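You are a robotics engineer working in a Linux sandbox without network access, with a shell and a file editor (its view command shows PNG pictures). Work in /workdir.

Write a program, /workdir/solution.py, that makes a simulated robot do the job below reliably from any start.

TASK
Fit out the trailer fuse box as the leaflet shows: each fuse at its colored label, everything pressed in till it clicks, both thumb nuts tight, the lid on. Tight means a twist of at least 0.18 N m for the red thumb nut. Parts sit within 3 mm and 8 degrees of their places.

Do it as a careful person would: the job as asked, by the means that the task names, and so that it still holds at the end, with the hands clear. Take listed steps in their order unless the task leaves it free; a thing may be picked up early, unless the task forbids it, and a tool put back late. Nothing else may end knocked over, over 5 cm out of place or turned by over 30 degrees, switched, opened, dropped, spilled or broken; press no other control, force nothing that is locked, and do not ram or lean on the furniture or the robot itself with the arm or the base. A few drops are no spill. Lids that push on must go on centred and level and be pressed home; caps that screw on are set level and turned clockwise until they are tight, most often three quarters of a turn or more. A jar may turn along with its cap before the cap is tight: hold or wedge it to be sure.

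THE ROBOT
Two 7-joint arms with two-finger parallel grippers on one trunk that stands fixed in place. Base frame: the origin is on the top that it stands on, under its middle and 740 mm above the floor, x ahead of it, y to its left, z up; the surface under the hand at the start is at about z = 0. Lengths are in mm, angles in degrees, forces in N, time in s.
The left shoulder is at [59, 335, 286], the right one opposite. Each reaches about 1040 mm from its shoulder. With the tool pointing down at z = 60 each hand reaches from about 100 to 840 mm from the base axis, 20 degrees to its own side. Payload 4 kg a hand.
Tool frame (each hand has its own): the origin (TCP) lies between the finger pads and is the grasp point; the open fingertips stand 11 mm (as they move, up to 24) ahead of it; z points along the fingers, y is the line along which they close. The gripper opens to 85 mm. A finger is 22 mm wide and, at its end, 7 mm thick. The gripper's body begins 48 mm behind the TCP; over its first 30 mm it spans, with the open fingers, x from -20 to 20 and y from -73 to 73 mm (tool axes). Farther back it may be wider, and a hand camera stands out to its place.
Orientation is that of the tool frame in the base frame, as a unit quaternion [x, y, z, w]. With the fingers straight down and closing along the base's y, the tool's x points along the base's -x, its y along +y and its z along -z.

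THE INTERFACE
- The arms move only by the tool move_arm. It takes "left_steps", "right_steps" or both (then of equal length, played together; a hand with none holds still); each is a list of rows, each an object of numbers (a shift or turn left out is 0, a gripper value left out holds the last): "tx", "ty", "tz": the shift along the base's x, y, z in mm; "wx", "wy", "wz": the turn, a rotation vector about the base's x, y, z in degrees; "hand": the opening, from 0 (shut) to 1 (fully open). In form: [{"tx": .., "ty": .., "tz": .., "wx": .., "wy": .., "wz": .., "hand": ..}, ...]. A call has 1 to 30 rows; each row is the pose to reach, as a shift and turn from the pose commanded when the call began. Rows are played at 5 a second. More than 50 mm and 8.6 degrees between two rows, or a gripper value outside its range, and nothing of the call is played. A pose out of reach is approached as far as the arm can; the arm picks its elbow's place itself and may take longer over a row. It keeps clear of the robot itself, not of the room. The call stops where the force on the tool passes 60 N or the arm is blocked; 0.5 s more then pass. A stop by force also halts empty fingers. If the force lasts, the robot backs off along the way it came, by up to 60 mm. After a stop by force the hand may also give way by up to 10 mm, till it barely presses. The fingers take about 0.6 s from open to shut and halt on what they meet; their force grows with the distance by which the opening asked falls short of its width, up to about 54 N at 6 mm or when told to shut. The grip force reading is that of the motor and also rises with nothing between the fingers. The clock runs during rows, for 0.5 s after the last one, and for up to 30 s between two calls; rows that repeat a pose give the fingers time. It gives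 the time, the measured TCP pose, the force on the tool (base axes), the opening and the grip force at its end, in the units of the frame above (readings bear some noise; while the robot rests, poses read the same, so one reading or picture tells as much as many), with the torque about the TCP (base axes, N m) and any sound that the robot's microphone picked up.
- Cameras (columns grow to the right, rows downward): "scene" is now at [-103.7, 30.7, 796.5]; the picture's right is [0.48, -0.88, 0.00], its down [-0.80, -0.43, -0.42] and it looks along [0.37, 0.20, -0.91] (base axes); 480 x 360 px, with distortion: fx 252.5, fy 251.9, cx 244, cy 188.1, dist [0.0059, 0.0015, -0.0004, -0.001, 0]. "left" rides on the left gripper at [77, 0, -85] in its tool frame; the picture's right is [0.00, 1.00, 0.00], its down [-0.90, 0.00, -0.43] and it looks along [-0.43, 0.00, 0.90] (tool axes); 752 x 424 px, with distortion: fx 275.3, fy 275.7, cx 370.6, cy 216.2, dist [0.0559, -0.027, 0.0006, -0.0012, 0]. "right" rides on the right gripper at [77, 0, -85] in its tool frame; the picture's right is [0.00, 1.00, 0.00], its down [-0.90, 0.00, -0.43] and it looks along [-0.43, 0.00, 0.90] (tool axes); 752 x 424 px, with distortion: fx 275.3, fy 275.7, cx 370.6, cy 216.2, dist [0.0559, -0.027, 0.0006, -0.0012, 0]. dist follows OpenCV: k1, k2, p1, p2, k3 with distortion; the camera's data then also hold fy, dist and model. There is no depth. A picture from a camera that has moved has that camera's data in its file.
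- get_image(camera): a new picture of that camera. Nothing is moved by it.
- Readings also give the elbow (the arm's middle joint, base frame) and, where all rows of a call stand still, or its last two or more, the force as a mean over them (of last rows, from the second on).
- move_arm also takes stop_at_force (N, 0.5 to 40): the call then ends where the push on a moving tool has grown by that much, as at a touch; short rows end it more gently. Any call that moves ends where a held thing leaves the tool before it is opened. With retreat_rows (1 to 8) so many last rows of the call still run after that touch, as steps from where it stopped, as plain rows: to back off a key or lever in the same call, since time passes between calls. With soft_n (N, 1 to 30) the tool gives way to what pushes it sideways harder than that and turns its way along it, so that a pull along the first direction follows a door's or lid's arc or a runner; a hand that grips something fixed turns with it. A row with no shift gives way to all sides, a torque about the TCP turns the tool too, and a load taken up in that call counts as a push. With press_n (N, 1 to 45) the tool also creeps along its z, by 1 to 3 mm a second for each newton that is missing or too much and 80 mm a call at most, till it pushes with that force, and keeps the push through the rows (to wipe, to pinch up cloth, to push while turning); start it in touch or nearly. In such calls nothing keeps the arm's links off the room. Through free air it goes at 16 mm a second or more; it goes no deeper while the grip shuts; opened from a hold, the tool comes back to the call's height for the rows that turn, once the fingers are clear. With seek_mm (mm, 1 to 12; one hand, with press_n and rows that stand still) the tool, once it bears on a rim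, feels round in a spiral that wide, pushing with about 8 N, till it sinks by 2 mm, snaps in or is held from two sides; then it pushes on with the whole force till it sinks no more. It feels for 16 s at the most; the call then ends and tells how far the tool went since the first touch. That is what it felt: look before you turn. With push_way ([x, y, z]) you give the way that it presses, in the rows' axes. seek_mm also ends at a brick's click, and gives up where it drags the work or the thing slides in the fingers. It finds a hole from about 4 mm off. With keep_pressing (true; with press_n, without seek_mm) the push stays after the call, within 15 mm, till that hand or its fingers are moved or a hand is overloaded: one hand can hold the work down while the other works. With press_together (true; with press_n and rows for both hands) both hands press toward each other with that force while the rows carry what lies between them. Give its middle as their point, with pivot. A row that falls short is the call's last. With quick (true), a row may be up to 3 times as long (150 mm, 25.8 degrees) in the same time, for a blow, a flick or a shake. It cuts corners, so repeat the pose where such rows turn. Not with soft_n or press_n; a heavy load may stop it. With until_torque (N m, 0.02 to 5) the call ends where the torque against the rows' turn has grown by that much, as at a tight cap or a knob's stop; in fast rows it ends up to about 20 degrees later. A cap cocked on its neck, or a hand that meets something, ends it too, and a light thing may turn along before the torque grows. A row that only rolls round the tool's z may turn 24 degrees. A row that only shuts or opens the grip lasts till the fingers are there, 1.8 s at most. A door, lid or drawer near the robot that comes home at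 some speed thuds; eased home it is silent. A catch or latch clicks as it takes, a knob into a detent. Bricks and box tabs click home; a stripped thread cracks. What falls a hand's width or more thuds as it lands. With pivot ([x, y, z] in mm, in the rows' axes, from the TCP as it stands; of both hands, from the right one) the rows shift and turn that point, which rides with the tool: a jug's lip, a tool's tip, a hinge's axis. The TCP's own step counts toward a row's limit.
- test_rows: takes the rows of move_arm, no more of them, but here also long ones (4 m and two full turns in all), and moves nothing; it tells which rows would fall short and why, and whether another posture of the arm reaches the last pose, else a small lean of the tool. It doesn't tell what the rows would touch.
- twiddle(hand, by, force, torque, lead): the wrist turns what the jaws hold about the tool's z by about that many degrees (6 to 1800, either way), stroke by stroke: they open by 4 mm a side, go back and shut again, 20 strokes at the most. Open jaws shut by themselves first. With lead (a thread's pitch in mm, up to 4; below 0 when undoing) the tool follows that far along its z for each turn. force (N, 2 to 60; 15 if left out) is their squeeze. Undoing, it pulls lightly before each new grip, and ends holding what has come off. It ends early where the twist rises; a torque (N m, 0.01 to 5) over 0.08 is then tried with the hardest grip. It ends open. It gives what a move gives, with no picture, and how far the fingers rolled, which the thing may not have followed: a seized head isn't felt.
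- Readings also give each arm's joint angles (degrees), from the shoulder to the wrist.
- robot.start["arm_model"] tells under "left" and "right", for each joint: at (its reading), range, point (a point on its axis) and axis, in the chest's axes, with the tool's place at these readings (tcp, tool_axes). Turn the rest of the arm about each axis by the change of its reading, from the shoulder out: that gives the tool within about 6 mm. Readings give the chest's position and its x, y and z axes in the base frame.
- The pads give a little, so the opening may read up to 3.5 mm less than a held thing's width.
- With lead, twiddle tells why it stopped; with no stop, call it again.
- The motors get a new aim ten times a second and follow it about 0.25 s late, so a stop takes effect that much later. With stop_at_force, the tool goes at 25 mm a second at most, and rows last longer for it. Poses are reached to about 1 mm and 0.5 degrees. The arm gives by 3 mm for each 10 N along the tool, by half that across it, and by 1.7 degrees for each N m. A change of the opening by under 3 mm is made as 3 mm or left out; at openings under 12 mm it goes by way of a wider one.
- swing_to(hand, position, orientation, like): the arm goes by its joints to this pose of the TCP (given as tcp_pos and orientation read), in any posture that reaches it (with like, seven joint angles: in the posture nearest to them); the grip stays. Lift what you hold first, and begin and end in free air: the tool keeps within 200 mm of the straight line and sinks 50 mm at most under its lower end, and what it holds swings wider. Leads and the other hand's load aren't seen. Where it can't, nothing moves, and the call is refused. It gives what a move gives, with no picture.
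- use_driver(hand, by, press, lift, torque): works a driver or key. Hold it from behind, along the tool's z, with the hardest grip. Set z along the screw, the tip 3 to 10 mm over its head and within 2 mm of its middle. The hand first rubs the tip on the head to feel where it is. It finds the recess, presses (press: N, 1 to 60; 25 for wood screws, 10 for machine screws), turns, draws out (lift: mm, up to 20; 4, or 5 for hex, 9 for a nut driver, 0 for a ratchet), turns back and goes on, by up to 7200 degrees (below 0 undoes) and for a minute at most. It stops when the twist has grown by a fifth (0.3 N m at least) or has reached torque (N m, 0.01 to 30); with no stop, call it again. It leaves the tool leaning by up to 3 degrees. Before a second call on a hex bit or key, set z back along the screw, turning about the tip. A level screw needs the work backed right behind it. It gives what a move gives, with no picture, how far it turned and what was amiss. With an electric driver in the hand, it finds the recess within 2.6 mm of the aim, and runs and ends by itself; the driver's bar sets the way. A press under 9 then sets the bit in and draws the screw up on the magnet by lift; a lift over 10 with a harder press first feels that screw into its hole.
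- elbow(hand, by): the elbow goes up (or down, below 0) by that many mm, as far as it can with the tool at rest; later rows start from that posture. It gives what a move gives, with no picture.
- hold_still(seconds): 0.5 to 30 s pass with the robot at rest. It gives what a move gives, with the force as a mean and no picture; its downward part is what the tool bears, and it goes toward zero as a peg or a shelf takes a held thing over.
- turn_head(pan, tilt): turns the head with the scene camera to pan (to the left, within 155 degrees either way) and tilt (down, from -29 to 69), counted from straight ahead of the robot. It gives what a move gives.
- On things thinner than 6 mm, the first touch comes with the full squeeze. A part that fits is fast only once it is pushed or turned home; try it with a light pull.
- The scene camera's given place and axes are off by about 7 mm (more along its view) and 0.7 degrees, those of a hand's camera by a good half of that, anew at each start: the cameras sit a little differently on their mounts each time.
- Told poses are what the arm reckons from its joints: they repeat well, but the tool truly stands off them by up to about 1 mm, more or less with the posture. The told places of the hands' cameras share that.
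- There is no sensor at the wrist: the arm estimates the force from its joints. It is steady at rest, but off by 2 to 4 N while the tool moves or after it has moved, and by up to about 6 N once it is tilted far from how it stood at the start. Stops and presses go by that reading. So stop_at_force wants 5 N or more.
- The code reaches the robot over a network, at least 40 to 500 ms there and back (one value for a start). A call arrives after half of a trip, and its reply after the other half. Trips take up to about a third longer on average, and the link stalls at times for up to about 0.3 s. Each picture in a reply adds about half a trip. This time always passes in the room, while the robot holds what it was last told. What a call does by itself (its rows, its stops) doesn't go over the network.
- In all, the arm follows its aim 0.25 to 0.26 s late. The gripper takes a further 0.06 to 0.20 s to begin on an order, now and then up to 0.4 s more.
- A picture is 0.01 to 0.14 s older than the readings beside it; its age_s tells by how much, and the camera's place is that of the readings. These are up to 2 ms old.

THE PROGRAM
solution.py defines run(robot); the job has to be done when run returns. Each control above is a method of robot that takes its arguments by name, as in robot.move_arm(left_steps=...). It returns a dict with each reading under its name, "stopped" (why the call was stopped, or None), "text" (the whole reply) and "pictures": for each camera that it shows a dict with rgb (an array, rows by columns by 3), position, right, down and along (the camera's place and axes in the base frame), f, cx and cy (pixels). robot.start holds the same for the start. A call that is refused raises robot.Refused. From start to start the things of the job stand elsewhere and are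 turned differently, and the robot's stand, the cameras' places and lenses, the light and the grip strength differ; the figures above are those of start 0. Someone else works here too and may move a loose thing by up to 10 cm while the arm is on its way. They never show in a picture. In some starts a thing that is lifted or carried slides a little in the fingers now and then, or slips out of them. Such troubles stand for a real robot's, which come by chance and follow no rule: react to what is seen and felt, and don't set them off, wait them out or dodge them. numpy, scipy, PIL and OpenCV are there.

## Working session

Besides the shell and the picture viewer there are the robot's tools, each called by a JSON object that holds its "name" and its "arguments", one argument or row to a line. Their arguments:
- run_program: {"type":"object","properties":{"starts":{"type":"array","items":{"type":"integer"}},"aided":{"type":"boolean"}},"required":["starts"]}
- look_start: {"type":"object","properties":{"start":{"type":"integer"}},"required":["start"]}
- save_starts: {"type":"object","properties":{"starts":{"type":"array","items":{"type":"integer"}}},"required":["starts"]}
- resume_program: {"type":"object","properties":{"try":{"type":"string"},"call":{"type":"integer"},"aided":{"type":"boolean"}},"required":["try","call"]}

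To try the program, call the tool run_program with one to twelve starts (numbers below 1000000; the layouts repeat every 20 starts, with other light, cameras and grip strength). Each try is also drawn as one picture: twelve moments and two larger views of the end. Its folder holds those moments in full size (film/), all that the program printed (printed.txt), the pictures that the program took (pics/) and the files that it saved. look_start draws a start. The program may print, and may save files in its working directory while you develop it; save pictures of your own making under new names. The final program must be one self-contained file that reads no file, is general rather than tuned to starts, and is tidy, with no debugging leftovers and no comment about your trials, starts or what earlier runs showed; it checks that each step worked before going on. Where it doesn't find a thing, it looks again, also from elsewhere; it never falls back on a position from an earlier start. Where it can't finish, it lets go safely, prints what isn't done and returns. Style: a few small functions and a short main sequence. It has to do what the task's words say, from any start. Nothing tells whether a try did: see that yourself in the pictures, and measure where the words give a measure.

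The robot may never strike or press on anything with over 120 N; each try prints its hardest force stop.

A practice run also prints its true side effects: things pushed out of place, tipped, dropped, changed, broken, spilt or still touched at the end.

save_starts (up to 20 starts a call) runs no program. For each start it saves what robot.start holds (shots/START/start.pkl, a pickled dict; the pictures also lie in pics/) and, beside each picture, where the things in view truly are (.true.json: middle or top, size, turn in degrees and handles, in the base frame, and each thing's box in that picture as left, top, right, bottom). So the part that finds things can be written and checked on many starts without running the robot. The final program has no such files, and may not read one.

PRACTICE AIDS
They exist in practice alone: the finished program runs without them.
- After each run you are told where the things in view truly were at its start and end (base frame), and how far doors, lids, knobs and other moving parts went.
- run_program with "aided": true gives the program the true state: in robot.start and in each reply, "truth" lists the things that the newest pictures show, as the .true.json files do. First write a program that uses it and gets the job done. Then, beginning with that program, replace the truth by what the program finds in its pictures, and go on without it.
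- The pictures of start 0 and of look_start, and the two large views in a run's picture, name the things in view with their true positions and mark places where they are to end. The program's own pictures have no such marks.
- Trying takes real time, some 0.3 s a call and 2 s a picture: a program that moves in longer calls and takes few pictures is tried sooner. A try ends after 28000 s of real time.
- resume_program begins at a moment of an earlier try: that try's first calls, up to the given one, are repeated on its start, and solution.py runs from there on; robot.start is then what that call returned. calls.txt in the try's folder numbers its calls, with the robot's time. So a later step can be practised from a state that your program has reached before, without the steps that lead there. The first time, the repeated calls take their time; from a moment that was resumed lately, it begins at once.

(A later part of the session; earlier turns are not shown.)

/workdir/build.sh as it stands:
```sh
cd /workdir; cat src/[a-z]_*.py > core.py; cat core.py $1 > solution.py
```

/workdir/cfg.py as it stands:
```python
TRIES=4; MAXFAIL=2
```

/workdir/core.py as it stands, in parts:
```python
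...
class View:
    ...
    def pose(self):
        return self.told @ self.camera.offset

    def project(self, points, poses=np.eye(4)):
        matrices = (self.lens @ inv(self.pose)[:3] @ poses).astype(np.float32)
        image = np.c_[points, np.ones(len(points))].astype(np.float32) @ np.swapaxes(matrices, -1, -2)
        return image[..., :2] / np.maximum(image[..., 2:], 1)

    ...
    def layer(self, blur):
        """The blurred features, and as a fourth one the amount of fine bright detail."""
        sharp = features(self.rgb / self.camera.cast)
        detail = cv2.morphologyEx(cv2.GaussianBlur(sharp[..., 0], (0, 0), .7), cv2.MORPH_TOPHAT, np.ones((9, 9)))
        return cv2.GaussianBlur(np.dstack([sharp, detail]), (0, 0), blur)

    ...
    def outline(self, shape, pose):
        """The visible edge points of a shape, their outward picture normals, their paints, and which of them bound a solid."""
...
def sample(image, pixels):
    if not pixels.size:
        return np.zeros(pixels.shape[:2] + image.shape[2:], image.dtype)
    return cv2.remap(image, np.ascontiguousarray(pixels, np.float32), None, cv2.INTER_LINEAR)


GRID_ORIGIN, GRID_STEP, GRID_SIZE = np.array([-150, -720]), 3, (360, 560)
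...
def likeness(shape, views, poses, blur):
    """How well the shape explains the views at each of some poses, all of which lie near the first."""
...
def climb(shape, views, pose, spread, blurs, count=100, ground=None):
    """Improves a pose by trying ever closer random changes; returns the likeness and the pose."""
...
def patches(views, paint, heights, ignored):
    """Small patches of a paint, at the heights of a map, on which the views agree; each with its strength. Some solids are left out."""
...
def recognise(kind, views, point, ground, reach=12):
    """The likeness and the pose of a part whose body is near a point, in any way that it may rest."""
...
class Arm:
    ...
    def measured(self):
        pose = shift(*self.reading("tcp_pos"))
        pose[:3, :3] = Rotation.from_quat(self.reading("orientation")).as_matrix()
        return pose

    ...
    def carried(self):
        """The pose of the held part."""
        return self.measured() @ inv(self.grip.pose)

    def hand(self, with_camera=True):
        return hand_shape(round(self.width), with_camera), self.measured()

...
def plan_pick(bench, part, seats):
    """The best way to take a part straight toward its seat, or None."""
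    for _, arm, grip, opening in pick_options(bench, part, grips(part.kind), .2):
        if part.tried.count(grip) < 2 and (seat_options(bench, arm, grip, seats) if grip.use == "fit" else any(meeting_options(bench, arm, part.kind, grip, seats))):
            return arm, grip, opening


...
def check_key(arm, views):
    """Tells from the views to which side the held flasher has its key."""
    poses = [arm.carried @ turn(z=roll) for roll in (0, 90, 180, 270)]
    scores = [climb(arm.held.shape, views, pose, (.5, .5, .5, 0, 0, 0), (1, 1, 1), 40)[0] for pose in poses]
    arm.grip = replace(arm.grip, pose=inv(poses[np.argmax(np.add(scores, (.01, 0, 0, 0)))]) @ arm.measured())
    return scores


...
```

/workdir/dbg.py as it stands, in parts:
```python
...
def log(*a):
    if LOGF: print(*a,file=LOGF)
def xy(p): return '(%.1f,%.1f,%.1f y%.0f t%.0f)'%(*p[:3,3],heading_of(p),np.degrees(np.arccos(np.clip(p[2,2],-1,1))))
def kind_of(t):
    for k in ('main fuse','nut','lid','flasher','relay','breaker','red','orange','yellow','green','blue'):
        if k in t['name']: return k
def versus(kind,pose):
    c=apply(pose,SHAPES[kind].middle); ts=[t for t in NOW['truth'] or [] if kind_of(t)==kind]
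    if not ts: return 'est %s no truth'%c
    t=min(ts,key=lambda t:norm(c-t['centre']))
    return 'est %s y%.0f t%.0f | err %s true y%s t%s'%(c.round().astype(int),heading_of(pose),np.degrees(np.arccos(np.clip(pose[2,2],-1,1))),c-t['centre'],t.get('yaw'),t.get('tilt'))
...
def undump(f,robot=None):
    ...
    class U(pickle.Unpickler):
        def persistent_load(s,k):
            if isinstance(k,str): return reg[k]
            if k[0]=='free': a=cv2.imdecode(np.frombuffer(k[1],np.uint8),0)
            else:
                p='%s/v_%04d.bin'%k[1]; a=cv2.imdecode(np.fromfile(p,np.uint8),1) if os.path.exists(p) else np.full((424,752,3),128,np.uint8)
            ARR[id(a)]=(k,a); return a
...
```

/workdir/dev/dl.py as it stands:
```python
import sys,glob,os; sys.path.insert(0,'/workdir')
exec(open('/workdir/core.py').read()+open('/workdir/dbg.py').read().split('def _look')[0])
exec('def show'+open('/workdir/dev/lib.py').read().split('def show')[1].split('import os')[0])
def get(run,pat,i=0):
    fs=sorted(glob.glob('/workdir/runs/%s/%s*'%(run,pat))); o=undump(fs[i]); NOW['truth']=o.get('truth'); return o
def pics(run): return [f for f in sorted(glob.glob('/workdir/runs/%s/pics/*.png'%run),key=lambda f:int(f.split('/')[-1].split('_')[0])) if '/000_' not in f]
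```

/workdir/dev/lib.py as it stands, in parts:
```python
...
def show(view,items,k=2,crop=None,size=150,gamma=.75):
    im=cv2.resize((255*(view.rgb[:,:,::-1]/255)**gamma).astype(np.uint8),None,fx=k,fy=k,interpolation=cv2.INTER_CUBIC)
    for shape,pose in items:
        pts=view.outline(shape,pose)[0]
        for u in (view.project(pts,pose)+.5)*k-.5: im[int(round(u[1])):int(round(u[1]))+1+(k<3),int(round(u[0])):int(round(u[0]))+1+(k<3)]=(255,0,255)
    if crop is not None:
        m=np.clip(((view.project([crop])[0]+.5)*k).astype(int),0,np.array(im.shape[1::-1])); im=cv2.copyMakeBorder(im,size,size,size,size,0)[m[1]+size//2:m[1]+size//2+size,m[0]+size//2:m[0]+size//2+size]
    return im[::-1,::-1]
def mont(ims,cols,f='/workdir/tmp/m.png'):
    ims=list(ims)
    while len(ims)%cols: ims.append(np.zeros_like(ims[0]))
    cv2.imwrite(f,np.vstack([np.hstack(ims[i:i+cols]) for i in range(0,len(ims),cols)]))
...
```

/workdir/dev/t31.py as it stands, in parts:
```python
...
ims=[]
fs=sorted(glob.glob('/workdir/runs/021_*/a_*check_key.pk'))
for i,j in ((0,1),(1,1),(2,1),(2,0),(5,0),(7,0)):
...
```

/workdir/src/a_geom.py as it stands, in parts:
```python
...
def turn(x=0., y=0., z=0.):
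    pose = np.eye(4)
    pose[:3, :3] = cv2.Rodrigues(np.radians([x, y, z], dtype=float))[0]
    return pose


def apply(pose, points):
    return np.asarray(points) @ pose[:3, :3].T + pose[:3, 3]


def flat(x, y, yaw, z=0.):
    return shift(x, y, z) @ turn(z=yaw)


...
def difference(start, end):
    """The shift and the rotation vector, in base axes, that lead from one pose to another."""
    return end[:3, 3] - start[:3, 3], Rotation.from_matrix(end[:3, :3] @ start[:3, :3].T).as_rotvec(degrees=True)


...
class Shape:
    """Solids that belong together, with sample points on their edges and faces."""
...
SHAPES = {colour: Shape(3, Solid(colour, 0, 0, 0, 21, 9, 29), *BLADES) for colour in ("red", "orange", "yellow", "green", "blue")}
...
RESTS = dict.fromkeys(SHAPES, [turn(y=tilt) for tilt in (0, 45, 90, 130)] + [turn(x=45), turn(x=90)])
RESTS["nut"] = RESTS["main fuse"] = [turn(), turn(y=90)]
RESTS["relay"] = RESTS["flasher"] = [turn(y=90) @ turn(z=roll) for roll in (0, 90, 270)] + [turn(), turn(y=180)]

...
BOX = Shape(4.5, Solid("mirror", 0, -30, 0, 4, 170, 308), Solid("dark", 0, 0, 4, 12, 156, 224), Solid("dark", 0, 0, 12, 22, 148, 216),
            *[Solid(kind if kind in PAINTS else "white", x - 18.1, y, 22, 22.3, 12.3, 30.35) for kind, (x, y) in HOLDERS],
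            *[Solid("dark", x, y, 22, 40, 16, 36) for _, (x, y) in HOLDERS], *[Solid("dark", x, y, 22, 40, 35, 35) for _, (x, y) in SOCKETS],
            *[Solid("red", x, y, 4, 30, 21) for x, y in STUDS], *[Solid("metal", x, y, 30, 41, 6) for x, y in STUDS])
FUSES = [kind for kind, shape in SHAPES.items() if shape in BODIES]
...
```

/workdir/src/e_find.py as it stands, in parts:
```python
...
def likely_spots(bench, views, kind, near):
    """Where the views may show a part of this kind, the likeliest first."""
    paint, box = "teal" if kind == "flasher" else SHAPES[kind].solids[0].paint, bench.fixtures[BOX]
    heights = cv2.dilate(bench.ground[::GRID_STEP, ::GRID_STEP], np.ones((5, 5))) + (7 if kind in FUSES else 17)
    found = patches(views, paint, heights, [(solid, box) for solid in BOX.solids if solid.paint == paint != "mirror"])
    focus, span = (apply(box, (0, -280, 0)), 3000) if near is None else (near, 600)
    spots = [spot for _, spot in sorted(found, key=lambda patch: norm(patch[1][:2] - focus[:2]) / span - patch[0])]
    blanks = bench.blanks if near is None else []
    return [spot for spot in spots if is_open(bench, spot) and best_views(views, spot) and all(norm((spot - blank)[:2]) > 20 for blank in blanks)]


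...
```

```bash
cd /workdir && grep -E "^ *(67[7-9]|68[0-4]|711|712)\b" runs/021_start4/calls.txt | cut -c1-250; awk '/^STEP 10/{p=1} /^STEP 11/{p=0} p' runs/021_start4/log.txt | sed 's/  */ /g; s/\[ /[/g; s/np.float64//g' | cut -c1-150 | sed -n 65,82p; echo; grep -h -A2 "< press" runs/021_start4/log.txt | grep -v "^--" | sed 's/  */ /g; s/\[ /[/g' | cut -c1-120 | head -48
```

```text
677 1192.0 s move_arm
678 1193.2 s move_arm
679 1194.3 s move_arm
680 1195.4 s swing_to
681 1196.9 s move_arm
682 1198.0 s move_arm
683 1199.2 s move_arm
684 1200.3 s move_arm
711 1231.0 s move_arm
712 1232.1 s move_arm
 #744 1268s move_ r n4 -> [202.8 308.2 66.4] F [1.3 10.8 -19.9] M [0.54, 0.03, 0.01] w 8.8 
 < press #775 n31 False [0. -0.1 -1. ] F [-0.6 -3.8 50.1] 
 #776 1304s move_ r n4 -> [203.1 308.5 66.3] F [1.1 3.4 -16.7] M [0.37, -0.07, 0.02] w 8.8 
 < press #805 n29 False [-0. -3.8 -1.1] F [-0.9 -30.2 50.4] 
 #806 1338s move_ r n4 -> [202.7 308.5 65.9] F [4.6 7.6 -17.4] M [0.37, -0.05, 0.04] w 8.8 
 < press #838 n32 False [2.6 -2. -1.3] F [16.1 -16.1 50.8] 
 #839 1376s move_ r n4 -> [203. 308.4 66.1] F [-0.7 4.5 -18.1] M [0.65, 0.04, -0.04] w 8.8 
 < press #869 n30 False [-2.5 -1.7 -1. ] F [-17.9 -16.3 50.8] 
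 > recover 
 #870 1410s swing l n0 -> [289.8 599.8 330.1] F [2. -0.9 -0.3] w 85.2 
 #871 1412s swing r n0 -> [203.9 307.9 66. ] F [-1. -1.6 -0.7] w 8.8 
 #872 1413s move_ r n2 -> [203.9 307.9 66. ] F [-0.9 -1.4 -0.6] w 8.8 
 #873 1416s move_ r n1 {'stop_at_force': 40} -> [203.8 307.4 67. ] F [-0.2 0. 0. ] w 8.8 STOP the arm was blocked; the commanded pose is now the measu
 #874 1417s swing r n0 -> [203.8 307.4 67. ] F [-0.2 -0.1 0. ] w 8.8 
 #875 1418s move_ r n2 -> [203.8 307.4 67. ] F [0. 0.2 0. ] w 17.6 
 #876 1419s move_ r n2 -> [204.9 307. 117.2] F [-0.1 -0.6 0.1] w 17.6 
 > travel ('right', '(290.0,-600.0,330.0 y10 t180)')
 #877 1422s move_ r n4 -> [172.2 160.3 117.1] F [-0.5 -0.9 -0.1] w 17.6 

 < press #127 n20 False [1.2 -0. 5.5] F [5.7 -0.5 50.1] 
 #128 333s move_ l n3 -> [294.8 348.5 86.3] F [-0.5 -0.6 0.1] w 28.1 
 < press #150 n22 False [2.2 0.1 3.6] F [8.1 1.8 56.1] 
 #151 359s move_ l n3 -> [298.2 348.7 86.4] F [0.2 0.2 -0.2] w 28.1 
 < press #171 n20 True [0.8 -0.6 -0.1] F [6.7 -1.1 34.6] 
 #172 383s move_ l n2 -> [297. 348. 70.2] F [0.1 -0.5 1.6] w 37.6 
 #173 384s move_ l n2 -> [295.7 347.7 120.4] F [-0.5 -1.1 0. ] w 37.6 
 < press #248 n36 True [2.9 0.6 -0.1] F [0.9 0.8 1.8] 
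 #249 513s move_ r n2 -> [298.9 295.6 73.2] F [-0.1 -0.7 0.1] w 36.9 
 #250 514s move_ r n2 -> [297.7 294. 123. ] F [0.3 -0.8 -0.7] w 36.9 
 < press #325 n35 True [2.1 0.5 0.7] F [9.1 1.8 45.4] 
 #326 652s move_ r n2 -> [298.3 243.4 70.9] F [-0.5 -0.7 0.7] w 37.6 
 #327 654s move_ r n2 -> [298. 241.1 121.2] F [-0.6 -0.8 -1.8] w 37.6 
 < press #381 n18 True [1.7 -0.2 0.6] F [7.7 1.3 26.1] 
 #382 752s move_ l n2 -> [296.8 192.6 70.8] F [-1.2 0.1 0. ] w 37.6 
 #383 753s move_ l n2 -> [295.9 192.9 121.4] F [1.5 -0.6 -1. ] w 37.6 
 < press #421 n23 True [0.1 0. 0.2] F [0.1 0.9 18.9] 
 #422 812s move_ r n2 -> [243.8 350. 66.7] F [-0.6 0.1 0. ] w 17.6 
 #423 813s move_ r n2 -> [243.3 348.7 116.6] F [-0.9 -2. -1.3] w 17.6 
 < press #460 n24 True [-0. -0.2 0.7] F [-1. 2.1 20.8] 
 #461 866s move_ r n2 -> [243.7 309.2 68.5] F [-0.9 -0.7 -0.3] w 17.6 
 #462 867s move_ r n2 -> [243.4 307.1 117.9] F [-0.3 -1.1 -0.4] w 17.6 
 < press #490 n15 True [-0. 0.7 0.1] F [-0.4 0.3 7. ] 
 #491 909s move_ r n2 -> [243.8 270.2 71.7] F [-0.6 -1.3 -0.2] w 17.6 
 #492 910s move_ r n2 -> [244.1 269.2 121.8] F [-0.5 -1.4 -1.2] w 17.6 
 < press #526 n21 True [-0. 0.2 -0.1] F [-1.1 0.6 21.2] 
 #527 956s move_ r n2 -> [243.7 229.4 67. ] F [-0.4 -0.3 1. ] w 17.6 
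 #528 957s move_ r n2 -> [243.6 228.4 116.5] F [0.3 -0.1 -0.6] w 17.6 
 < press #560 n19 True [0. 0.4 0.3] F [-0.2 1.3 18.2] 
 #561 1000s move_ r n2 -> [243.7 189.7 67. ] F [-0.7 -0.6 0.2] w 17.6 
 #562 1001s move_ r n2 -> [243.3 188.6 117.2] F [0. -1. -1.4] w 17.6 
 < press #603 n28 True [-0.1 -0. 0.6] F [-0.1 -0.1 27.9] 
 #604 1056s move_ r n2 -> [202.7 348.8 67.4] F [-0.4 -1.3 0.7] w 17.6 
 #605 1057s move_ r n2 -> [202.9 346.8 117.5] F [-0.4 -0.1 -1. ] w 17.6 
 < press #681 n37 False [0.1 -1.8 -0.5] F [-0.8 -15.8 51.8] 
 #682 1197s move_ r n4 -> [202.7 308.3 66.8] F [3.5 5.6 -15.7] M [0.31, 0.07, 0.04] w 8.8 
 < press #711 n29 False [1. -2.1 -0.3] F [5.1 -18.3 50.5] 
 #712 1231s move_ r n4 -> [203. 308.1 66.5] F [-0.6 8.3 -16.6] M [0.21, -0.07, 0.1] w 8.8 
 < press #743 n31 False [-1.2 -2. -1. ] F [-7.6 -15.2 54. ] 
 #744 1268s move_ r n4 -> [202.8 308.2 66.4] F [1.3 10.8 -19.9] M [0.54, 0.03, 0.01] w 8.8 
 < press #775 n31 False [0. -0.1 -1. ] F [-0.6 -3.8 50.1] 
 #776 1304s move_ r n4 -> [203.1 308.5 66.3] F [1.1 3.4 -16.7] M [0.37, -0.07, 0.02] w 8.8 
 < press #805 n29 False [-0. -3.8 -1.1] F [-0.9 -30.2 50.4] 
 #806 1338s move_ r n4 -> [202.7 308.5 65.9] F [4.6 7.6 -17.4] M [0.37, -0.05, 0.04] w 8.8 
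 < press #838 n32 False [2.6 -2. -1.3] F [16.1 -16.1 50.8] 
 #839 1376s move_ r n4 -> [203. 308.4 66.1] F [-0.7 4.5 -18.1] M [0.65, 0.04, -0.04] w 8.8 
 < press #869 n30 False [-2.5 -1.7 -1. ] F [-17.9 -16.3 50.8] 
 > recover 
```

```bash
cd /workdir && cat > dev/t34.py <<'E'
from dl import *
for s in (1,2,3,4,7,19):
    f=sorted(glob.glob('/workdir/runs/021_start%d/a_*plan_pick.pk'%s))[-1]; o=undump(f); b=o['bench']
    ck=undump(sorted(glob.glob('/workdir/runs/021_start%d/ck_*.pk'%s))[-1]); T=ck['now']['truth']
    box=b.fixtures[BOX]
    print(s,xy(box),[apply(inv(box),t['centre']).round(1).tolist() for t in T if kind_of(t) in('relay','flasher','nut','main fuse') and t['centre'][2]>30])
E
cd dev; python t34.py; cd ..; for s in 1 2 3 4 7 8 11 19; do awk -v s=$s '/^STEP/{st=$3} /< peek/{pk=$0; n=0} /< press/{n++; if(n==1 && $5=="True" && st~/relay|flash/){ sub(/.*err/,"",pk); sub(/true.*/,"",pk); print s, st, pk, $0}}' runs/021_start$s/log.txt | sed 's/  */ /g; s/\[ /[/g; s/< press #[0-9]*//' | cut -c1-130; done
```

```text
1 (248.8,270.9,0.0 y0 t0) [[-0.2, -150.9, 36.0], [46.0, -79.0, 43.0], [47.3, 25.0, 45.0], [46.4, 77.0, 43.0], [47.2, -27.0, 43.0], [31.8, -151.0, 41.0]]
2 (350.0,270.7,0.0 y0 t0) [[-1.4, -149.6, 36.0], [44.9, -26.8, 43.0], [46.0, 25.2, 45.0], [45.2, 77.2, 43.0], [45.8, -78.8, 43.0], [30.6, -150.7, 41.0]]
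3 (350.5,269.3,0.0 y-0 t0) [[-1.2, -150.3, 36.0], [44.5, -24.2, 43.0], [44.4, 78.8, 43.0], [44.6, -77.2, 43.0], [30.8, -149.2, 41.0]]
4 (249.8,270.0,0.0 y0 t0) [[-0.9, -150.0, 36.0], [45.2, -78.0, 43.0], [46.2, 26.0, 45.0], [45.2, -26.0, 43.0], [46.2, 78.0, 43.0], [31.1, -150.0, 41.0]]
7 (349.6,270.2,0.0 y0 t0) [[1.2, -151.2, 36.0], [46.3, -78.3, 43.0], [46.5, 25.7, 45.0], [45.4, -26.3, 43.0], [46.5, 77.7, 43.0], [31.2, -150.3, 42.0]]
19 (368.8,155.5,0.0 y-45 t0) [[-1.3, -150.8, 36.0], [44.4, -26.9, 43.0], [44.3, 25.4, 45.0], [44.2, 77.7, 43.0], [44.5, -79.3, 43.0], [30.5, -150.0, 41.0]]
1 relay [0. 0.4 0.3]  n19 True [0.9 0.1 0.3] F [5.1 -1.5 32. ] 
1 flasher [0.3 0. 0.3]  n19 True [0.5 -0.4 0.4] F [0.5 -2.7 31.4] 
1 relay [-0.2 0.5 3.1]  n33 True [1.3 -0.3 2.8] F [7.1 -0.2 45.6] 
1 relay [0.7 0.3 -0.4]  n21 True [0.5 -0.3 -0.6] F [2.4 -0.5 34.7] 
2 relay [0.4 -0.1 4.2]  n19 True [0.2 0.1 4.5] F [-1.7 -1.4 35.5] 
2 flasher [-0.1 -0.4 -0.5]  n21 True [1. 0.1 -0.7] F [0.4 0.6 31.2] 
2 relay [0.3 -0.2 2.4]  n17 True [-0.2 -0.2 2.8] F [-4.1 0.5 26.7] 
2 relay [0.3 -0. 0.6]  n18 True [0.2 -0.1 1.3] F [-1.1 0.2 25.3] 
3 relay [2.7 -0.8 1.5]  n31 True [1.8 0.4 1.4] F [9.6 0.1 37.2] 
4 flasher [2.4 0. 0. ]  n36 True [2.9 0.6 -0.1] F [0.9 0.8 1.8] 
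4 relay [2.5 -0.3 0.2]  n35 True [2.1 0.5 0.7] F [9.1 1.8 45.4] 
4 relay [0.2 -0.3 -0.1]  n18 True [1.7 -0.2 0.6] F [7.7 1.3 26.1] 
7 relay [-0.7 0.2 -0.6]  n19 True [-0.2 -0.2 0.4] F [-1.7 -1.8 25.3] 
7 flasher [-0.5 0. -0.7]  n17 True [0.2 -0.5 -0.1] F [-1.1 -2.4 20.4] 
7 relay [0.1 0.1 0. ]  n30 True [0.8 0.2 0.4] F [2.8 -0.6 33.8] 
7 relay [0.1 -0. 0.3]  n25 True [0.4 0.4 0.4] F [0.6 -0.7 26.9] 
8 relay [-1.7 -0.8 0.1]  n20 True [-0.1 -0.2 1.3] F [1. 0.8 25.6] 
8 relay [-2.1 -0.3 2.4]  n19 True [-0.5 0.4 2.9] F [-6. 0.9 28.2] 
8 relay [-2.6 -0.4 2.9]  n19 True [-0.9 0.6 3. ] F [-5. 0.3 28.8] 
11 relay [-0.2 -0.2 0.6]  n19 True [-0.5 0.1 1. ] F [-5.2 0.1 31.5] 
11 relay [-0.4 0.2 0.4]  n21 True [-0.1 -0.1 0.7] F [-2.9 0.7 34.6] 
11 relay [0.9 0. -0.6]  n20 True [0.3 -0. 0.4] F [2. -0.2 29.3] 
19 relay [-0.1 -0.4 0.2]  n21 True [0.2 0.2 0.4] F [0.7 1.5 29.5] 
19 flasher [0.6 -0.6 0.3]  n18 True [0.6 -0.4 0.5] F [1.5 -1. 21.5] 
19 relay [1.2 -1.1 0.6]  n19 True [0. 0.1 1.2] F [-2.5 1.5 28.6] 
19 relay [-0.2 -0.2 0. ]  n21 True [-0.1 -0. 0.9] F [-0.5 1.1 30.6] 
```

```bash
cd /workdir && cp -r src old/src3 && python - <<'E'
p='src/a_geom.py'; s=open(p).read()
s=s.replace('''RESTS["relay"] = RESTS["flasher"] = [turn(y=90) @ turn(z=roll) for roll in (0, 90, 270)] + [turn(), turn(y=180)]''',
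'''RESTS["relay"] = RESTS["flasher"] = [turn(y=tilt) @ turn(z=roll) for tilt, roll in ((0, 0), (180, 0), (90, 0), (90, 90), (90, 270), (90, 167), (90, 193), (98, 180))]''')
open(p,'w').write(s)
p='src/e_find.py'; s=open(p).read()
old=s[s.index('    paint, box = "teal" if kind'):s.index('    focus, span =')]
new='''    paints, box = ("teal", "white") if kind == "flasher" else (SHAPES[kind].solids[0].paint,), bench.fixtures[BOX]
    heights = cv2.dilate(bench.ground[::GRID_STEP, ::GRID_STEP], np.ones((5, 5))) + (7 if kind in FUSES else 17)
    found = [patch for paint in paints for patch in patches(views, paint, heights, [(solid, box) for solid in BOX.solids if solid.paint == paint != "mirror"])]
'''
s=s.replace(old,new)
open(p,'w').write(s)
E
sh build.sh "dbg.py cfg.py"
cat > dev/t35.py <<'E'
from dl import *
for s in sys.argv[1:]:
  for f in sorted(glob.glob('/workdir/runs/021_start%s/a_*_measure.pk'%s)):
    o=undump(f); b,part,views=o['args']; NOW['truth']=o['truth']
    if part.kind not in('relay','flasher'): continue
    g=f.replace('measure','plan_pick')
    if not os.path.exists(g): continue
    old=undump(g)['args'][1]
    if old.kind!=part.kind or norm(old.middle-part.middle)>15: continue
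    t=time.time(); sc,p=recognise(part.kind,views,part.middle,b.ground)
    d=difference(old.pose,p)
    print(s,f[-15:-11],part.kind[:5],'%.2f (old %.2f)'%(sc,likeness(part.shape,views,old.pose[None],1)[0]),'d %.1f %.0f'%(norm(d[0]),norm(d[1])),'keyz %.2f'%-p[2,0],versus(part.kind,p).split('] ',1)[1],'%.0fs'%(time.time()-t))
E
cd dev; export OMP_NUM_THREADS=1; python t35.py 1 2 3 4 > ../tmp/a.txt 2>&1 & python t35.py 7 8 11 19 > ../tmp/b.txt 2>&1; wait; cat ../tmp/a.txt ../tmp/b.txt | sed 's/  */ /g'
```

```text
1 0065 relay 0.42 (old 0.42) d 0.0 0 keyz -0.00 y72 t90 | err [-1.2 0.3 0. ] true y-33.0 t90 2s
1 0121 flash 0.41 (old 0.41) d 0.2 0 keyz 0.00 y-167 t90 | err [0.3 0.6 0. ] true y-76.0 t91 2s
1 0146 flash 0.42 (old 0.41) d 0.1 0 keyz 0.00 y32 t90 | err [-0.4 1.4 -0. ] true y120.0 t91 2s
1 0204 relay 0.48 (old 0.48) d 0.1 0 keyz 0.00 y-42 t90 | err [ 0. -0.1 0. ] true y87.0 t90 2s
1 0229 relay 0.42 (old 0.42) d 0.2 0 keyz -0.00 y1 t90 | err [0.4 0.2 0. ] true y-105.0 t90 1s
1 0301 relay 0.42 (old 0.41) d 0.2 0 keyz -0.00 y-128 t90 | err [0.4 1.4 0. ] true y127.0 t90 2s
2 0065 relay 0.42 (old 0.42) d 0.1 0 keyz -0.00 y131 t90 | err [0.9 0.6 0. ] true y88.0 t90 2s
2 0123 flash 0.34 (old 0.32) d 0.8 90 keyz 1.00 y92 t90 | err [-1.7 -0.3 1.3] true y-69.0 t91 2s
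2 0144 flash 0.41 (old 0.40) d 0.5 0 keyz 0.00 y-180 t90 | err [-0.1 0.1 -0. ] true y-89.0 t91 2s
2 0207 relay 0.42 (old 0.40) d 0.2 1 keyz -0.00 y-127 t90 | err [0.8 0.7 0. ] true y127.0 t90 2s
2 0229 relay 0.45 (old 0.45) d 0.0 0 keyz -0.00 y-29 t90 | err [-0.5 0.9 0. ] true y-136.0 t90 2s
2 0285 relay 0.43 (old 0.43) d 0.0 0 keyz -0.00 y54 t90 | err [-0.1 -0.2 0. ] true y-52.0 t90 2s
2 0308 relay 0.41 (old 0.41) d 0.1 0 keyz 0.00 y-0 t90 | err [ 0.3 -0.1 0. ] true y-105.0 t90 2s
3 0065 relay 0.45 (old 0.44) d 0.2 0 keyz -0.00 y76 t90 | err [-1.1 -0.4 0. ] true y-29.0 t90 2s
3 0184 flash 0.37 (old 0.36) d 0.7 0 keyz 0.00 y23 t90 | err [-0.3 0. 0. ] true y115.0 t91 2s
3 0473 relay 0.45 (old 0.45) d 0.1 0 keyz 0.00 y170 t90 | err [ 0.2 -1.3 0. ] true y66.0 t90 2s
3 0494 relay 0.49 (old 0.48) d 0.1 0 keyz -0.00 y151 t90 | err [ 0.3 -0.5 0. ] true y46.0 t90 2s
3 0587 relay 0.41 (old 0.41) d 0.0 0 keyz 0.00 y-92 t90 | err [0. 0.2 0. ] true y-93.0 t90 2s
3 0610 relay 0.50 (old 0.50) d 0.2 0 keyz -0.00 y-60 t90 | err [-1.1 -0.1 0. ] true y-165.0 t90 2s
4 0183 flash 0.41 (old 0.41) d 0.1 0 keyz -0.00 y89 t90 | err [-2.1 0.6 -0. ] true y180.0 t91 2s
4 0262 relay 0.45 (old 0.45) d 0.2 0 keyz -0.00 y61 t90 | err [-1.9 -0.4 0. ] true y-45.0 t90 2s
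4 0337 relay 0.46 (old 0.46) d 0.2 0 keyz 0.00 y-80 t90 | err [0.3 0.8 0. ] true y174.0 t90 2s
7 0065 relay 0.45 (old 0.45) d 0.1 0 keyz 0.00 y111 t90 | err [-0.8 -0.3 0. ] true y6.0 t90 2s
7 0123 flash 0.34 (old 0.34) d 0.2 180 keyz 0.00 y77 t90 | err [-1.1 -2.1 0. ] true y-12.0 t91 2s
7 0164 flash 0.45 (old 0.45) d 0.1 1 keyz 0.00 y-150 t0 | err [-0.7 0.6 -0.5] true y120.0 t0 2s
7 0227 relay 0.46 (old 0.46) d 0.1 0 keyz 0.00 y-150 t90 | err [0. 0.5 0. ] true y105.0 t90 1s
7 0307 relay 0.37 (old 0.37) d 0.1 0 keyz 0.00 y118 t90 | err [-0.9 0.7 0. ] true y13.0 t90 2s
7 0330 relay 0.45 (old 0.45) d 0.2 0 keyz 0.00 y120 t90 | err [-0.8 -0. 0. ] true y15.0 t90 2s
8 0066 relay 0.46 (old 0.46) d 0.1 0 keyz 0.00 y72 t90 | err [-0.8 -0.9 0. ] true y-34.0 t90 2s
8 0125 flash 0.40 (old 0.38) d 0.6 179 keyz -0.97 y102 t99 | err [-1.7 0.3 -0.1] true y-117.0 t98 2s
8 0604 flash 0.48 (old 0.47) d 0.3 179 keyz -0.99 y-50 t99 | err [-1. -1.8 -0.1] true y30.0 t98 2s
8 1095 relay 0.43 (old 0.43) d 0.1 0 keyz 0.00 y-44 t90 | err [-1.5 -0.4 0. ] true y-148.0 t90 2s
8 1120 relay 0.45 (old 0.45) d 0.2 0 keyz -0.00 y-60 t90 | err [-1.3 -0.8 0. ] true y-163.0 t90 2s
8 1177 relay 0.50 (old 0.49) d 0.4 1 keyz 0.00 y-48 t90 | err [-1. -0.8 0. ] true y-153.0 t90 2s
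8 1202 relay 0.46 (old 0.46) d 0.2 0 keyz 0.00 y-31 t90 | err [-1.3 -0.4 0. ] true y-135.0 t90 2s
11 0068 relay 0.49 (old 0.49) d 0.1 0 keyz 0.00 y-52 t90 | err [0.4 0.8 0. ] true y-156.0 t90 2s
11 0091 relay 0.48 (old 0.48) d 0.1 0 keyz 0.00 y-151 t90 | err [0.9 0.8 0. ] true y105.0 t90 2s
11 0151 flash 0.41 (old 0.40) d 0.5 0 keyz 0.00 y84 t90 | err [-0.9 -0.7 0. ] true y173.0 t91 2s
11 0588 flash 0.38 (old 0.38) d 0.4 1 keyz 1.00 y-0 t90 | err [0.4 0.2 0.3] true y-177.0 t91 2s
11 1029 relay 0.46 (old 0.45) d 0.2 0 keyz 0.00 y55 t90 | err [-0.6 -0.2 0. ] true y-51.0 t90 2s
11 1087 relay 0.34 (old 0.32) d 0.8 91 keyz -0.98 y93 t90 | err [0.6 0.3 0. ] true y90.0 t90 2s
11 1111 relay 0.45 (old 0.31) d 3.4 90 keyz -1.00 y-147 t90 | err [-0.5 0.2 0.5] true y180.0 t90 2s
11 1365 relay 0.46 (old 0.46) d 0.0 0 keyz 0.00 y30 t0 | err [-0.4 -0.5 -0.5] true y-60.0 t0 2s
19 0068 relay 0.52 (old 0.51) d 0.2 1 keyz 0.00 y-16 t90 | err [0.8 0.5 0. ] true y-43.0 t90 2s
19 0152 flash 0.46 (old 0.45) d 0.3 0 keyz -0.00 y30 t90 | err [0. 0.1 0. ] true y121.0 t91 2s
19 0288 relay 0.52 (old 0.51) d 0.2 1 keyz 0.00 y163 t90 | err [1.1 0.7 0. ] true y58.0 t90 2s
19 0312 relay 0.45 (old 0.45) d 0.1 0 keyz 0.00 y91 t90 | err [ 0.3 -0.7 0. ] true y-15.0 t90 2s
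```

```bash
cd /workdir && cat > dev/t36.py <<'E'
from dl import *
import re
from copy import copy
ims=[]; CASES=[]
for s in (1,2,4,7,8,11,19):
    run='/workdir/runs/021_start%d'%s; n=-1; o=undump(sorted(glob.glob(run+'/a_*check_key.pk'))[0]); arm,views=o['args']
    own=[v for v in views if v.camera is arm.camera][0]; tool=arm.measured()
    for l in open(run+'/log.txt'):
        if re.match(r'\s+#\d+ look',l): n+=1
        if l.startswith('STEP'): step=l.split()[2]
        if '< peek' in l and step=='flasher' and arm.side in l:
            v=copy(own); v.rgb=cv2.imdecode(np.fromfile(run+'/v_%04d.bin'%n,np.uint8),1); v.blockers=[arm.hand(False)]
            CASES.append((s,v,arm,l[l.index('| err'):].strip()))
S=SHAPES['flasher']; B=Shape(2,S.solids[0],S.solids[2])
for s,v,arm,l in CASES:
    out=[]
    for shape in (S,B):
        axes=np.kron(np.eye(2),arm.measured()[:3,:3].T)
        fits=[climb(shape,[v],arm.carried@turn(z=r),np.diag((1,.3,1.5,0,0,4))@axes,(2,2,1,1,1,1)) for r in (-10,0,10)]
        sc,p=max(fits,key=itemgetter(0)); d=difference(np.eye(4),inv(arm.carried)@p); out.append('%.2f %s %.0f'%(sc,d[0],d[1][2]))
    print(s,*out,l.replace('  ',' ')); ims.append(show(v,[(B,p)],k=2,crop=apply(arm.carried,(0,0,8)),size=170))
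mont(ims,7)
E
cd dev; python t36.py | sed 's/  */ /g'
```

```text
1 0.28 [-4.2 0.4 -6.1] 1 0.36 [-2.7 0.7 -3.9] 3 | err [0.3 0. 0.3] true y-90.0 t0 seat y0
2 0.27 [-4.6 0.8 -4.9] 3 0.37 [-4.3 0.9 -3.8] 1 | err [-0.1 -0.4 -0.5] true y-89.0 t2 seat y0
4 0.40 [-0.1 0.3 -3.3] -0 0.48 [ 1. 0.4 -5.5] 2 | err [2.4 0. 0. ] true y-90.0 t3 seat y0
7 0.32 [-3.8 0.8 -4.4] 1 0.42 [-3.5 0.8 -4.2] 1 | err [-0.5 0. -0.7] true y-91.0 t1 seat y-0
8 0.23 [-1.8 2.5 -4.2] -0 0.33 [-1.3 2.5 -3.3] 1 | err [-2.7 -1.2 0.2] true y89.0 t2 seat y-0
8 0.04 [-2. -0.2 2.8] 7 0.06 [-2. -0.1 2.4] 7 | err [-3.6 -1.1 -5.5] true y90.0 t20 seat y-0
8 0.19 [-3.3 1.9 -3.7] -1 0.30 [-2.3 2.6 -2.6] -3 | err [-1.5 -0.8 0.4] true y90.0 t1 seat y-0
8 0.09 [-3.1 1. 2.7] 1 0.15 [-3.5 1.3 2.2] 0 | err [-1.9 -1. -5.5] true y90.0 t7 seat y-0
11 0.29 [-2.8 0.2 -2.9] -2 0.40 [-3.5 0.3 -4.4] -4 | err [-0.4 -0. -1.5] true y-98.0 t1 seat y0
11 0.29 [-4. 0.2 -0.3] -3 0.39 [-4.5 0.4 -1.8] -3 | err [-0.4 0.3 -5.6] true y-100.0 t1 seat y0
11 0.31 [-2.1 0.4 -3.5] -10 0.39 [-1.6 0.3 -3. ] -7 | err [-1.5 0.2 -1.6] true y-103.0 t0 seat y0
11 0.27 [-3. 0.1 0.7] -7 0.37 [-3.3 0.1 0.4] -8 | err [-0.6 -0.1 -6.2] true y-101.0 t2 seat y0
19 0.22 [-3.3 -0.3 -2.4] 2 0.32 [-3.8 0.8 -3.5] 1 | err [ 0.6 -0.6 0.3] true y-135.0 t1 seat y-45
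```

View /workdir/tmp/m.png

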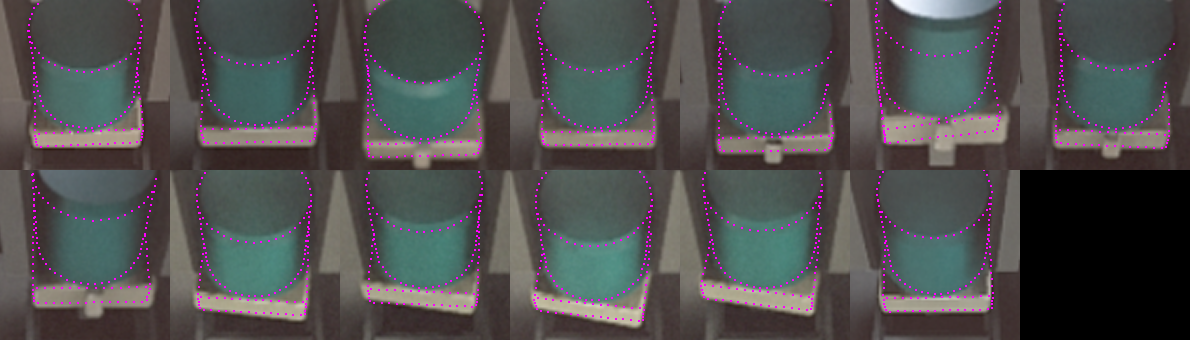

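```bash
cd /workdir && cat >> dev/t36.py <<'E'
print()
BASE=Shape(1.5,S.solids[0]); 
for s,v,arm,l in CASES:
    out=[]
    for blur in (1,):
        tries=np.array(sorted(product(np.arange(-6,6.1,.5),np.arange(-1.5,1.6,.75),range(-30,31)),key=norm))
        poses=np.array([arm.carried@flat(*t) for t in tries]); v.blockers=[arm.hand(False),(Shape(500,S.solids[2]),arm.carried)]
        for sh in (BASE,Shape(1.5,S.solids[0],S.solids[2])):
            sc=likeness(sh,[v],poses,blur); out.append('%.2f %s'%(sc.max(),tries[sc.argmax()]))
        v.blockers=[arm.hand(False)]; sc=likeness(S,[v],poses,blur); out.append('%.2f %s'%(sc.max(),tries[sc.argmax()]))
    print(s,*out,l.replace('  ',' '))
E
cd dev; python t36.py | sed 's/  */ /g' | tail -13
```

```text
1 0.59 [0.5 0.8 1. ] 0.30 [ 0. 1.5 -2. ] 0.23 [-0.5 0. 3. ] | err [0.3 0. 0.3] true y-90.0 t0 seat y0
2 0.53 [-1.5 0.8 3. ] 0.30 [-1.5 0.8 3. ] 0.24 [-1.5 0. 4. ] | err [-0.1 -0.4 -0.5] true y-89.0 t2 seat y0
4 0.61 [-3.5 0.8 1. ] 0.43 [-3.5 0. 0. ] 0.37 [-2. 0. -1.] | err [2.4 0. 0. ] true y-90.0 t3 seat y0
7 0.56 [-0.5 0.8 1. ] 0.34 [-0.5 0.8 1. ] 0.29 [-1. 0.8 1. ] | err [-0.5 0. -0.7] true y-91.0 t1 seat y-0
8 0.44 [1. 1.5 4. ] 0.26 [1. 1.5 4. ] 0.20 [1. 1.5 2. ] | err [-2.7 -1.2 0.2] true y89.0 t2 seat y-0
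8 0.20 [-1.5 1.5 2. ] 0.05 [ -3. 1.5 -17. ] 0.02 [ -3.5 1.5 -15. ] | err [-3.6 -1.1 -5.5] true y90.0 t20 seat y-0
8 0.43 [-0.5 1.5 0. ] 0.22 [-0.5 1.5 0. ] 0.16 [-1. 1.5 -1. ] | err [-1.5 -0.8 0.4] true y90.0 t1 seat y-0
8 0.26 [-3.5 0.8 4. ] 0.13 [-4.5 1.5 0. ] 0.10 [ -5.5 1.5 -19. ] | err [-1.9 -1. -5.5] true y90.0 t7 seat y-0
11 0.49 [-0.5 0.8 -6. ] 0.34 [ 0. 1.5 -9. ] 0.28 [-1. 0. -4.] | err [-0.4 -0. -1.5] true y-98.0 t1 seat y0
11 0.47 [-3. 0.8 -7. ] 0.34 [-3.5 0.8 -5. ] 0.29 [-4. 0.8 -6. ] | err [-0.4 0.3 -5.6] true y-100.0 t1 seat y0
11 0.48 [ 0.5 0.8 -9. ] 0.33 [ 0.5 1.5 -12. ] 0.27 [ 0. 0.8 -11. ] | err [-1.5 0.2 -1.6] true y-103.0 t0 seat y0
11 0.45 [-3. 0.8 -7. ] 0.32 [-3. 0. -6.] 0.26 [-3.5 0. -3. ] | err [-0.6 -0.1 -6.2] true y-101.0 t2 seat y0
19 0.54 [-1.5 0. 1. ] 0.28 [-1.5 0. 3. ] 0.20 [-1.5 0.8 -3. ] | err [ 0.6 -0.6 0.3] true y-135.0 t1 seat y-45
```

```bash
cd /workdir && python - <<'E'
s=open('dev/t36.py').read()
s=s[:s.index("S=SHAPES['flasher']")]+'''
S=SHAPES['flasher']
def step(view,shape,poses,blur):
    points, normals, paints, bounds = view.outline(shape, poses[0])
    pixels=view.project(points[bounds],poses); n=normals[bounds]; L=view.layer(blur)
    return (sample(L,pixels-n)-sample(L,pixels+n))[...,0].mean(1)
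BASE=Shape(1.5,S.solids[0]); 
for s,v,arm,l in CASES:
    out=[]
    tries=np.array(sorted(product(np.arange(-6,6.1,.5),np.arange(-1.5,1.6,.75),range(-30,31)),key=norm))
    poses=np.array([arm.carried@flat(*t) for t in tries]); v.blockers=[arm.hand(False),(Shape(500,S.solids[2]),arm.carried)]
    sc=likeness(BASE,[v],poses,1); out.append('%.2f %s'%(sc.max(),tries[np.argsort(-sc)[:30]].mean(0)))
    sc=likeness(BASE,[v],poses,2); out.append('%.2f %s'%(sc.max(),tries[np.argsort(-sc)[:10]].mean(0)))
    sc=step(v,BASE,poses,1); out.append('%.2f %s'%(sc.max(),tries[sc.argmax()]))
    side=np.sign((inv(arm.carried)@v.pose)[0,3]); edge=[(14*side,y,0) for y in np.linspace(-13,13,14)]; L=v.layer(.7)[...,0]
    px=v.project(edge,poses); way=np.float32([0,1]); sc=(sample(L,px+way)-sample(L,px-way)).mean(1); out.append('%.2f %s'%(sc.max(),tries[sc.argmax()]))
    print(s,*out,l.replace('  ',' '))
'''
open('dev/t36.py','w').write(s)
E
cd dev; python t36.py | sed 's/  */ /g; s/seat y.*//' | tail -13
```

```text
1 0.59 [0.2 0.7 1.2] 0.55 [0.8 1. 0.7] 0.48 [0. 0.8 0. ] 0.99 [0. 0.8 0. ] | err [0.3 0. 0.3] true y-90.0 t0 
2 0.53 [-1.5 1. 1.2] 0.53 [-1.2 0.8 2. ] 0.40 [-1. 0.8 0. ] 0.99 [-1. 0.8 0. ] | err [-0.1 -0.4 -0.5] true y-89.0 t2 
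4 0.61 [-3.3 0.5 0.9] 0.63 [-3.9 0.4 0.5] 0.36 [-2.5 0. -1. ] 0.52 [-2.5 0. -1. ] | err [2.4 0. 0. ] true y-90.0 t3 
7 0.56 [-0.6 1. 0.3] 0.54 [-0.5 0.8 0.8] 0.35 [-0.5 1.5 -2. ] 0.74 [-0.5 0.8 -1. ] | err [-0.5 0. -0.7] true y-91.0 t1 
8 0.44 [1.3 1.5 3.5] 0.43 [2.1 1.5 7.4] 0.28 [1. 1.5 3. ] 0.56 [1. 1.5 1. ] | err [-2.7 -1.2 0.2] true y89.0 t2 
8 0.20 [-1.2 0.9 3.7] 0.28 [-0.5 1. 5.3] 0.21 [-1.5 1.5 -1. ] 0.58 [-1.5 0.8 0. ] | err [-3.6 -1.1 -5.5] true y90.0 t20 
8 0.43 [-0.3 1.4 -0.5] 0.43 [-0.1 1.5 0.2] 0.29 [ 0. 1.5 -1. ] 0.62 [ 0. 1.5 -1. ] | err [-1.5 -0.8 0.4] true y90.0 t1 
8 0.26 [-2. -0.2 11.8] 0.31 [-2.6 0.3 8.6] 0.20 [-3.5 1.5 -1. ] 0.60 [-3.5 0.8 0. ] | err [-1.9 -1. -5.5] true y90.0 t7 
11 0.49 [-0.5 0.9 -7.2] 0.53 [ 0.8 1.3 -11.3] 0.39 [-0.5 0.8 -7. ] 0.89 [-0.5 0.8 -8. ] | err [-0.4 -0. -1.5] true y-98.0 t1 
11 0.47 [-2.9 1.1 -8.1] 0.50 [ -1.4 1.5 -13.5] 0.36 [ -2.5 1.5 -10. ] 0.88 [ -3. 0. -10.] | err [-0.4 0.3 -5.6] true y-100.0 t1 
11 0.48 [ 0.9 1.1 -11.9] 0.52 [ 2. 1. -13.] 0.40 [ 0.5 0.8 -11. ] 0.86 [ 0.5 0.8 -13. ] | err [-1.5 0.2 -1.6] true y-103.0 t0 
11 0.45 [-2.9 0.9 -9.2] 0.49 [ -1.3 1.1 -13.3] 0.36 [ -2.5 1.5 -11. ] 0.86 [ -2.5 1.5 -11. ] | err [-0.6 -0.1 -6.2] true y-101.0 t2 
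19 0.54 [-1.5 0.3 0.2] 0.51 [-1.3 -0.1 2. ] 0.41 [-1.5 0. 1. ] 0.95 [-1.5 0. 0. ] | err [ 0.6 -0.6 0.3] true y-135.0 t1 
```

```bash
cd /workdir && python - <<'E'
import glob,re,collections
W=collections.defaultdict(list)
for f in sorted(glob.glob('runs/021_*/log.txt')):
    L=open(f).read().split('\n'); last={}
    for l in L:
        m=re.match(r'\s+#\d+ \d+s (move_|swing) (\w).* w ([\d.]+)',l)
        if m: last[m[2]]=float(m[3])
        if l.startswith('STEP'): kind=l.split()[2]; kind='fuse' if kind in('red','orange','yellow','green','blue') else kind
        if '< plan_shift (' in l: sw=float(re.findall(r'[\d.]+',l.split("'shift',")[-1].replace('np.float64',''))[0])
        m=re.match(r' < (pick|peek) (\w+) (hand over|fit|shift)',l)
        if m: W[kind,m[1],m[3]].append(last[m[2][0]] if m[3]!='shift' else round(last[m[2][0]]-sw,1))
for k,v in sorted(W.items()): print(k,sorted(v) if len(v)<26 else (len(v),sorted(v)[:4],sorted(v)[-4:]))
E
```

```text
('breaker', 'peek', 'fit') [8.6, 8.6, 8.7, 8.7, 8.7, 8.7, 8.7, 8.7, 8.8, 8.8, 8.8, 8.8, 8.8, 8.8, 8.9, 8.9]
('breaker', 'pick', 'fit') [8.6, 8.6, 8.7, 8.7, 8.7, 8.7, 8.7, 8.7, 8.8, 8.8, 8.8, 8.8, 8.8, 8.8, 8.9, 8.9]
('flasher', 'peek', 'fit') [26.6, 27.4, 27.4, 27.4, 27.5, 27.6, 27.6, 27.6, 27.6, 27.7, 27.7, 27.7, 28.0]
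('flasher', 'pick', 'fit') [27.6]
('flasher', 'pick', 'hand over') [28.0, 28.1, 28.3, 30.2, 30.3, 30.4, 30.4, 30.4, 30.8]
('flasher', 'pick', 'shift') [-0.6, -0.2, 0.2]
('fuse', 'peek', 'fit') (64, [8.6, 8.6, 8.6, 8.6], [8.9, 8.9, 8.9, 8.9])
('fuse', 'pick', 'fit') (44, [8.6, 8.6, 8.6, 8.6], [9.2, 9.2, 9.4, 9.4])
('fuse', 'pick', 'hand over') [28.8, 28.8, 28.8, 28.8, 28.8, 28.8, 28.8, 28.8, 28.8, 28.8, 28.9, 28.9, 28.9, 28.9, 28.9, 29.1, 29.1, 29.2, 29.6, 29.7]
('fuse', 'pick', 'shift') [-0.3, -0.3, -0.2, -0.2, -0.2, -0.1, 0.1, 0.1, 0.2, 0.3]
('lid', 'peek', 'fit') [14.0, 14.0, 14.0, 14.0, 14.0, 14.0, 14.0, 14.1]
('lid', 'pick', 'fit') [14.0, 14.0, 14.0, 14.0, 14.0, 14.0, 14.0, 14.1]
('main', 'peek', 'fit') [21.9, 21.9, 22.0, 22.0, 22.0, 22.1, 22.1, 22.1]
('main', 'pick', 'fit') [21.9, 21.9, 22.0, 22.0, 22.0, 22.1, 22.1, 22.1]
('relay', 'peek', 'fit') (26, [27.9, 27.9, 27.9, 28.0], [28.1, 28.1, 30.2, 30.2])
('relay', 'pick', 'fit') [28.1]
('relay', 'pick', 'hand over') [28.1, 30.2, 30.3, 30.3, 30.3, 30.4, 30.4, 30.4, 30.4, 30.4, 30.4, 30.4, 30.4, 30.4, 30.4, 30.4, 30.4, 30.5, 30.5, 30.5, 30.5, 30.5, 30.8, 31.0]
('relay', 'pick', 'shift') [-0.8, -0.7, -0.6, -0.6, -0.6, -0.5, -0.5, -0.3, -0.1, -0.1, -0.1, 0.1, 0.2, 0.2]
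('thumb', 'peek', 'fit') [25.9, 26.0, 26.5, 26.6, 26.7, 26.7, 26.7, 26.7, 26.8, 26.8, 26.8, 26.8, 26.8, 26.9, 26.9, 26.9]
('thumb', 'pick', 'fit') [26.0, 26.5, 26.6, 26.6, 26.7, 26.7, 26.7, 26.7, 26.8, 26.8, 26.8, 26.8, 26.8, 26.9, 26.9, 26.9]
('thumb', 'pick', 'shift') [1.0, 1.1]
```

```bash
cd /workdir && for f in runs/0{18,19,20,21}_*/log.txt; do awk -v f=$(dirname $f | cut -c6-) '/^STEP/{st=$2" "$3} /left the tool/&&/#/{print f, st, "prev:", prev, "|", $0} /slipped|isn.t where|met something|get hold/&&/ ! /{print f, st, $0} {if($0~/ > | < /)prev=substr($0,1,40)}' $f; done | sed 's/  */ /g; s/F \[[^]]*\]//' | cut -c1-170
```

```text
018_start0 16 thumb ! pick it isn't where it was
018_start0 17 lid ! pick the fingers didn't get hold of it
018_start0 17 lid ! pick the fingers didn't get hold of it
018_start0 17 lid ! pick it isn't where it was
019_start0 15 thumb prev: > travel ('left', '(281.0,120.7,92.9 y- | #955 2332s move_ l n1 -> [280.4 120.5 109.7]  w 0.0 STOP the held thing left the tool; the commanded p
019_start0 16 thumb prev: > recover | #1046 2533s move_ r n3 -> [282.2 127.9 118.6]  w 0.0 STOP the held thing left the tool; the commanded pose is now the 
019_start5 10 orange ! pick the fingers didn't get hold of it
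019_start5 10 orange ! pick the fingers didn't get hold of it
019_start5 10 orange ! pick the fingers didn't get hold of it
019_start5 10 orange ! pick the fingers didn't get hold of it
020_start9 12 green ! pick the fingers didn't get hold of it
021_start3 1 flasher prev: > travel ('right', '(216.6,39.9,79.0 y1 | #191 377s move_ r n2 -> [216.6 40.4 79.3]  w 0.0 STOP the held thing left the tool; the commanded pos
021_start3 10 orange ! pick the fingers met something on their way
```

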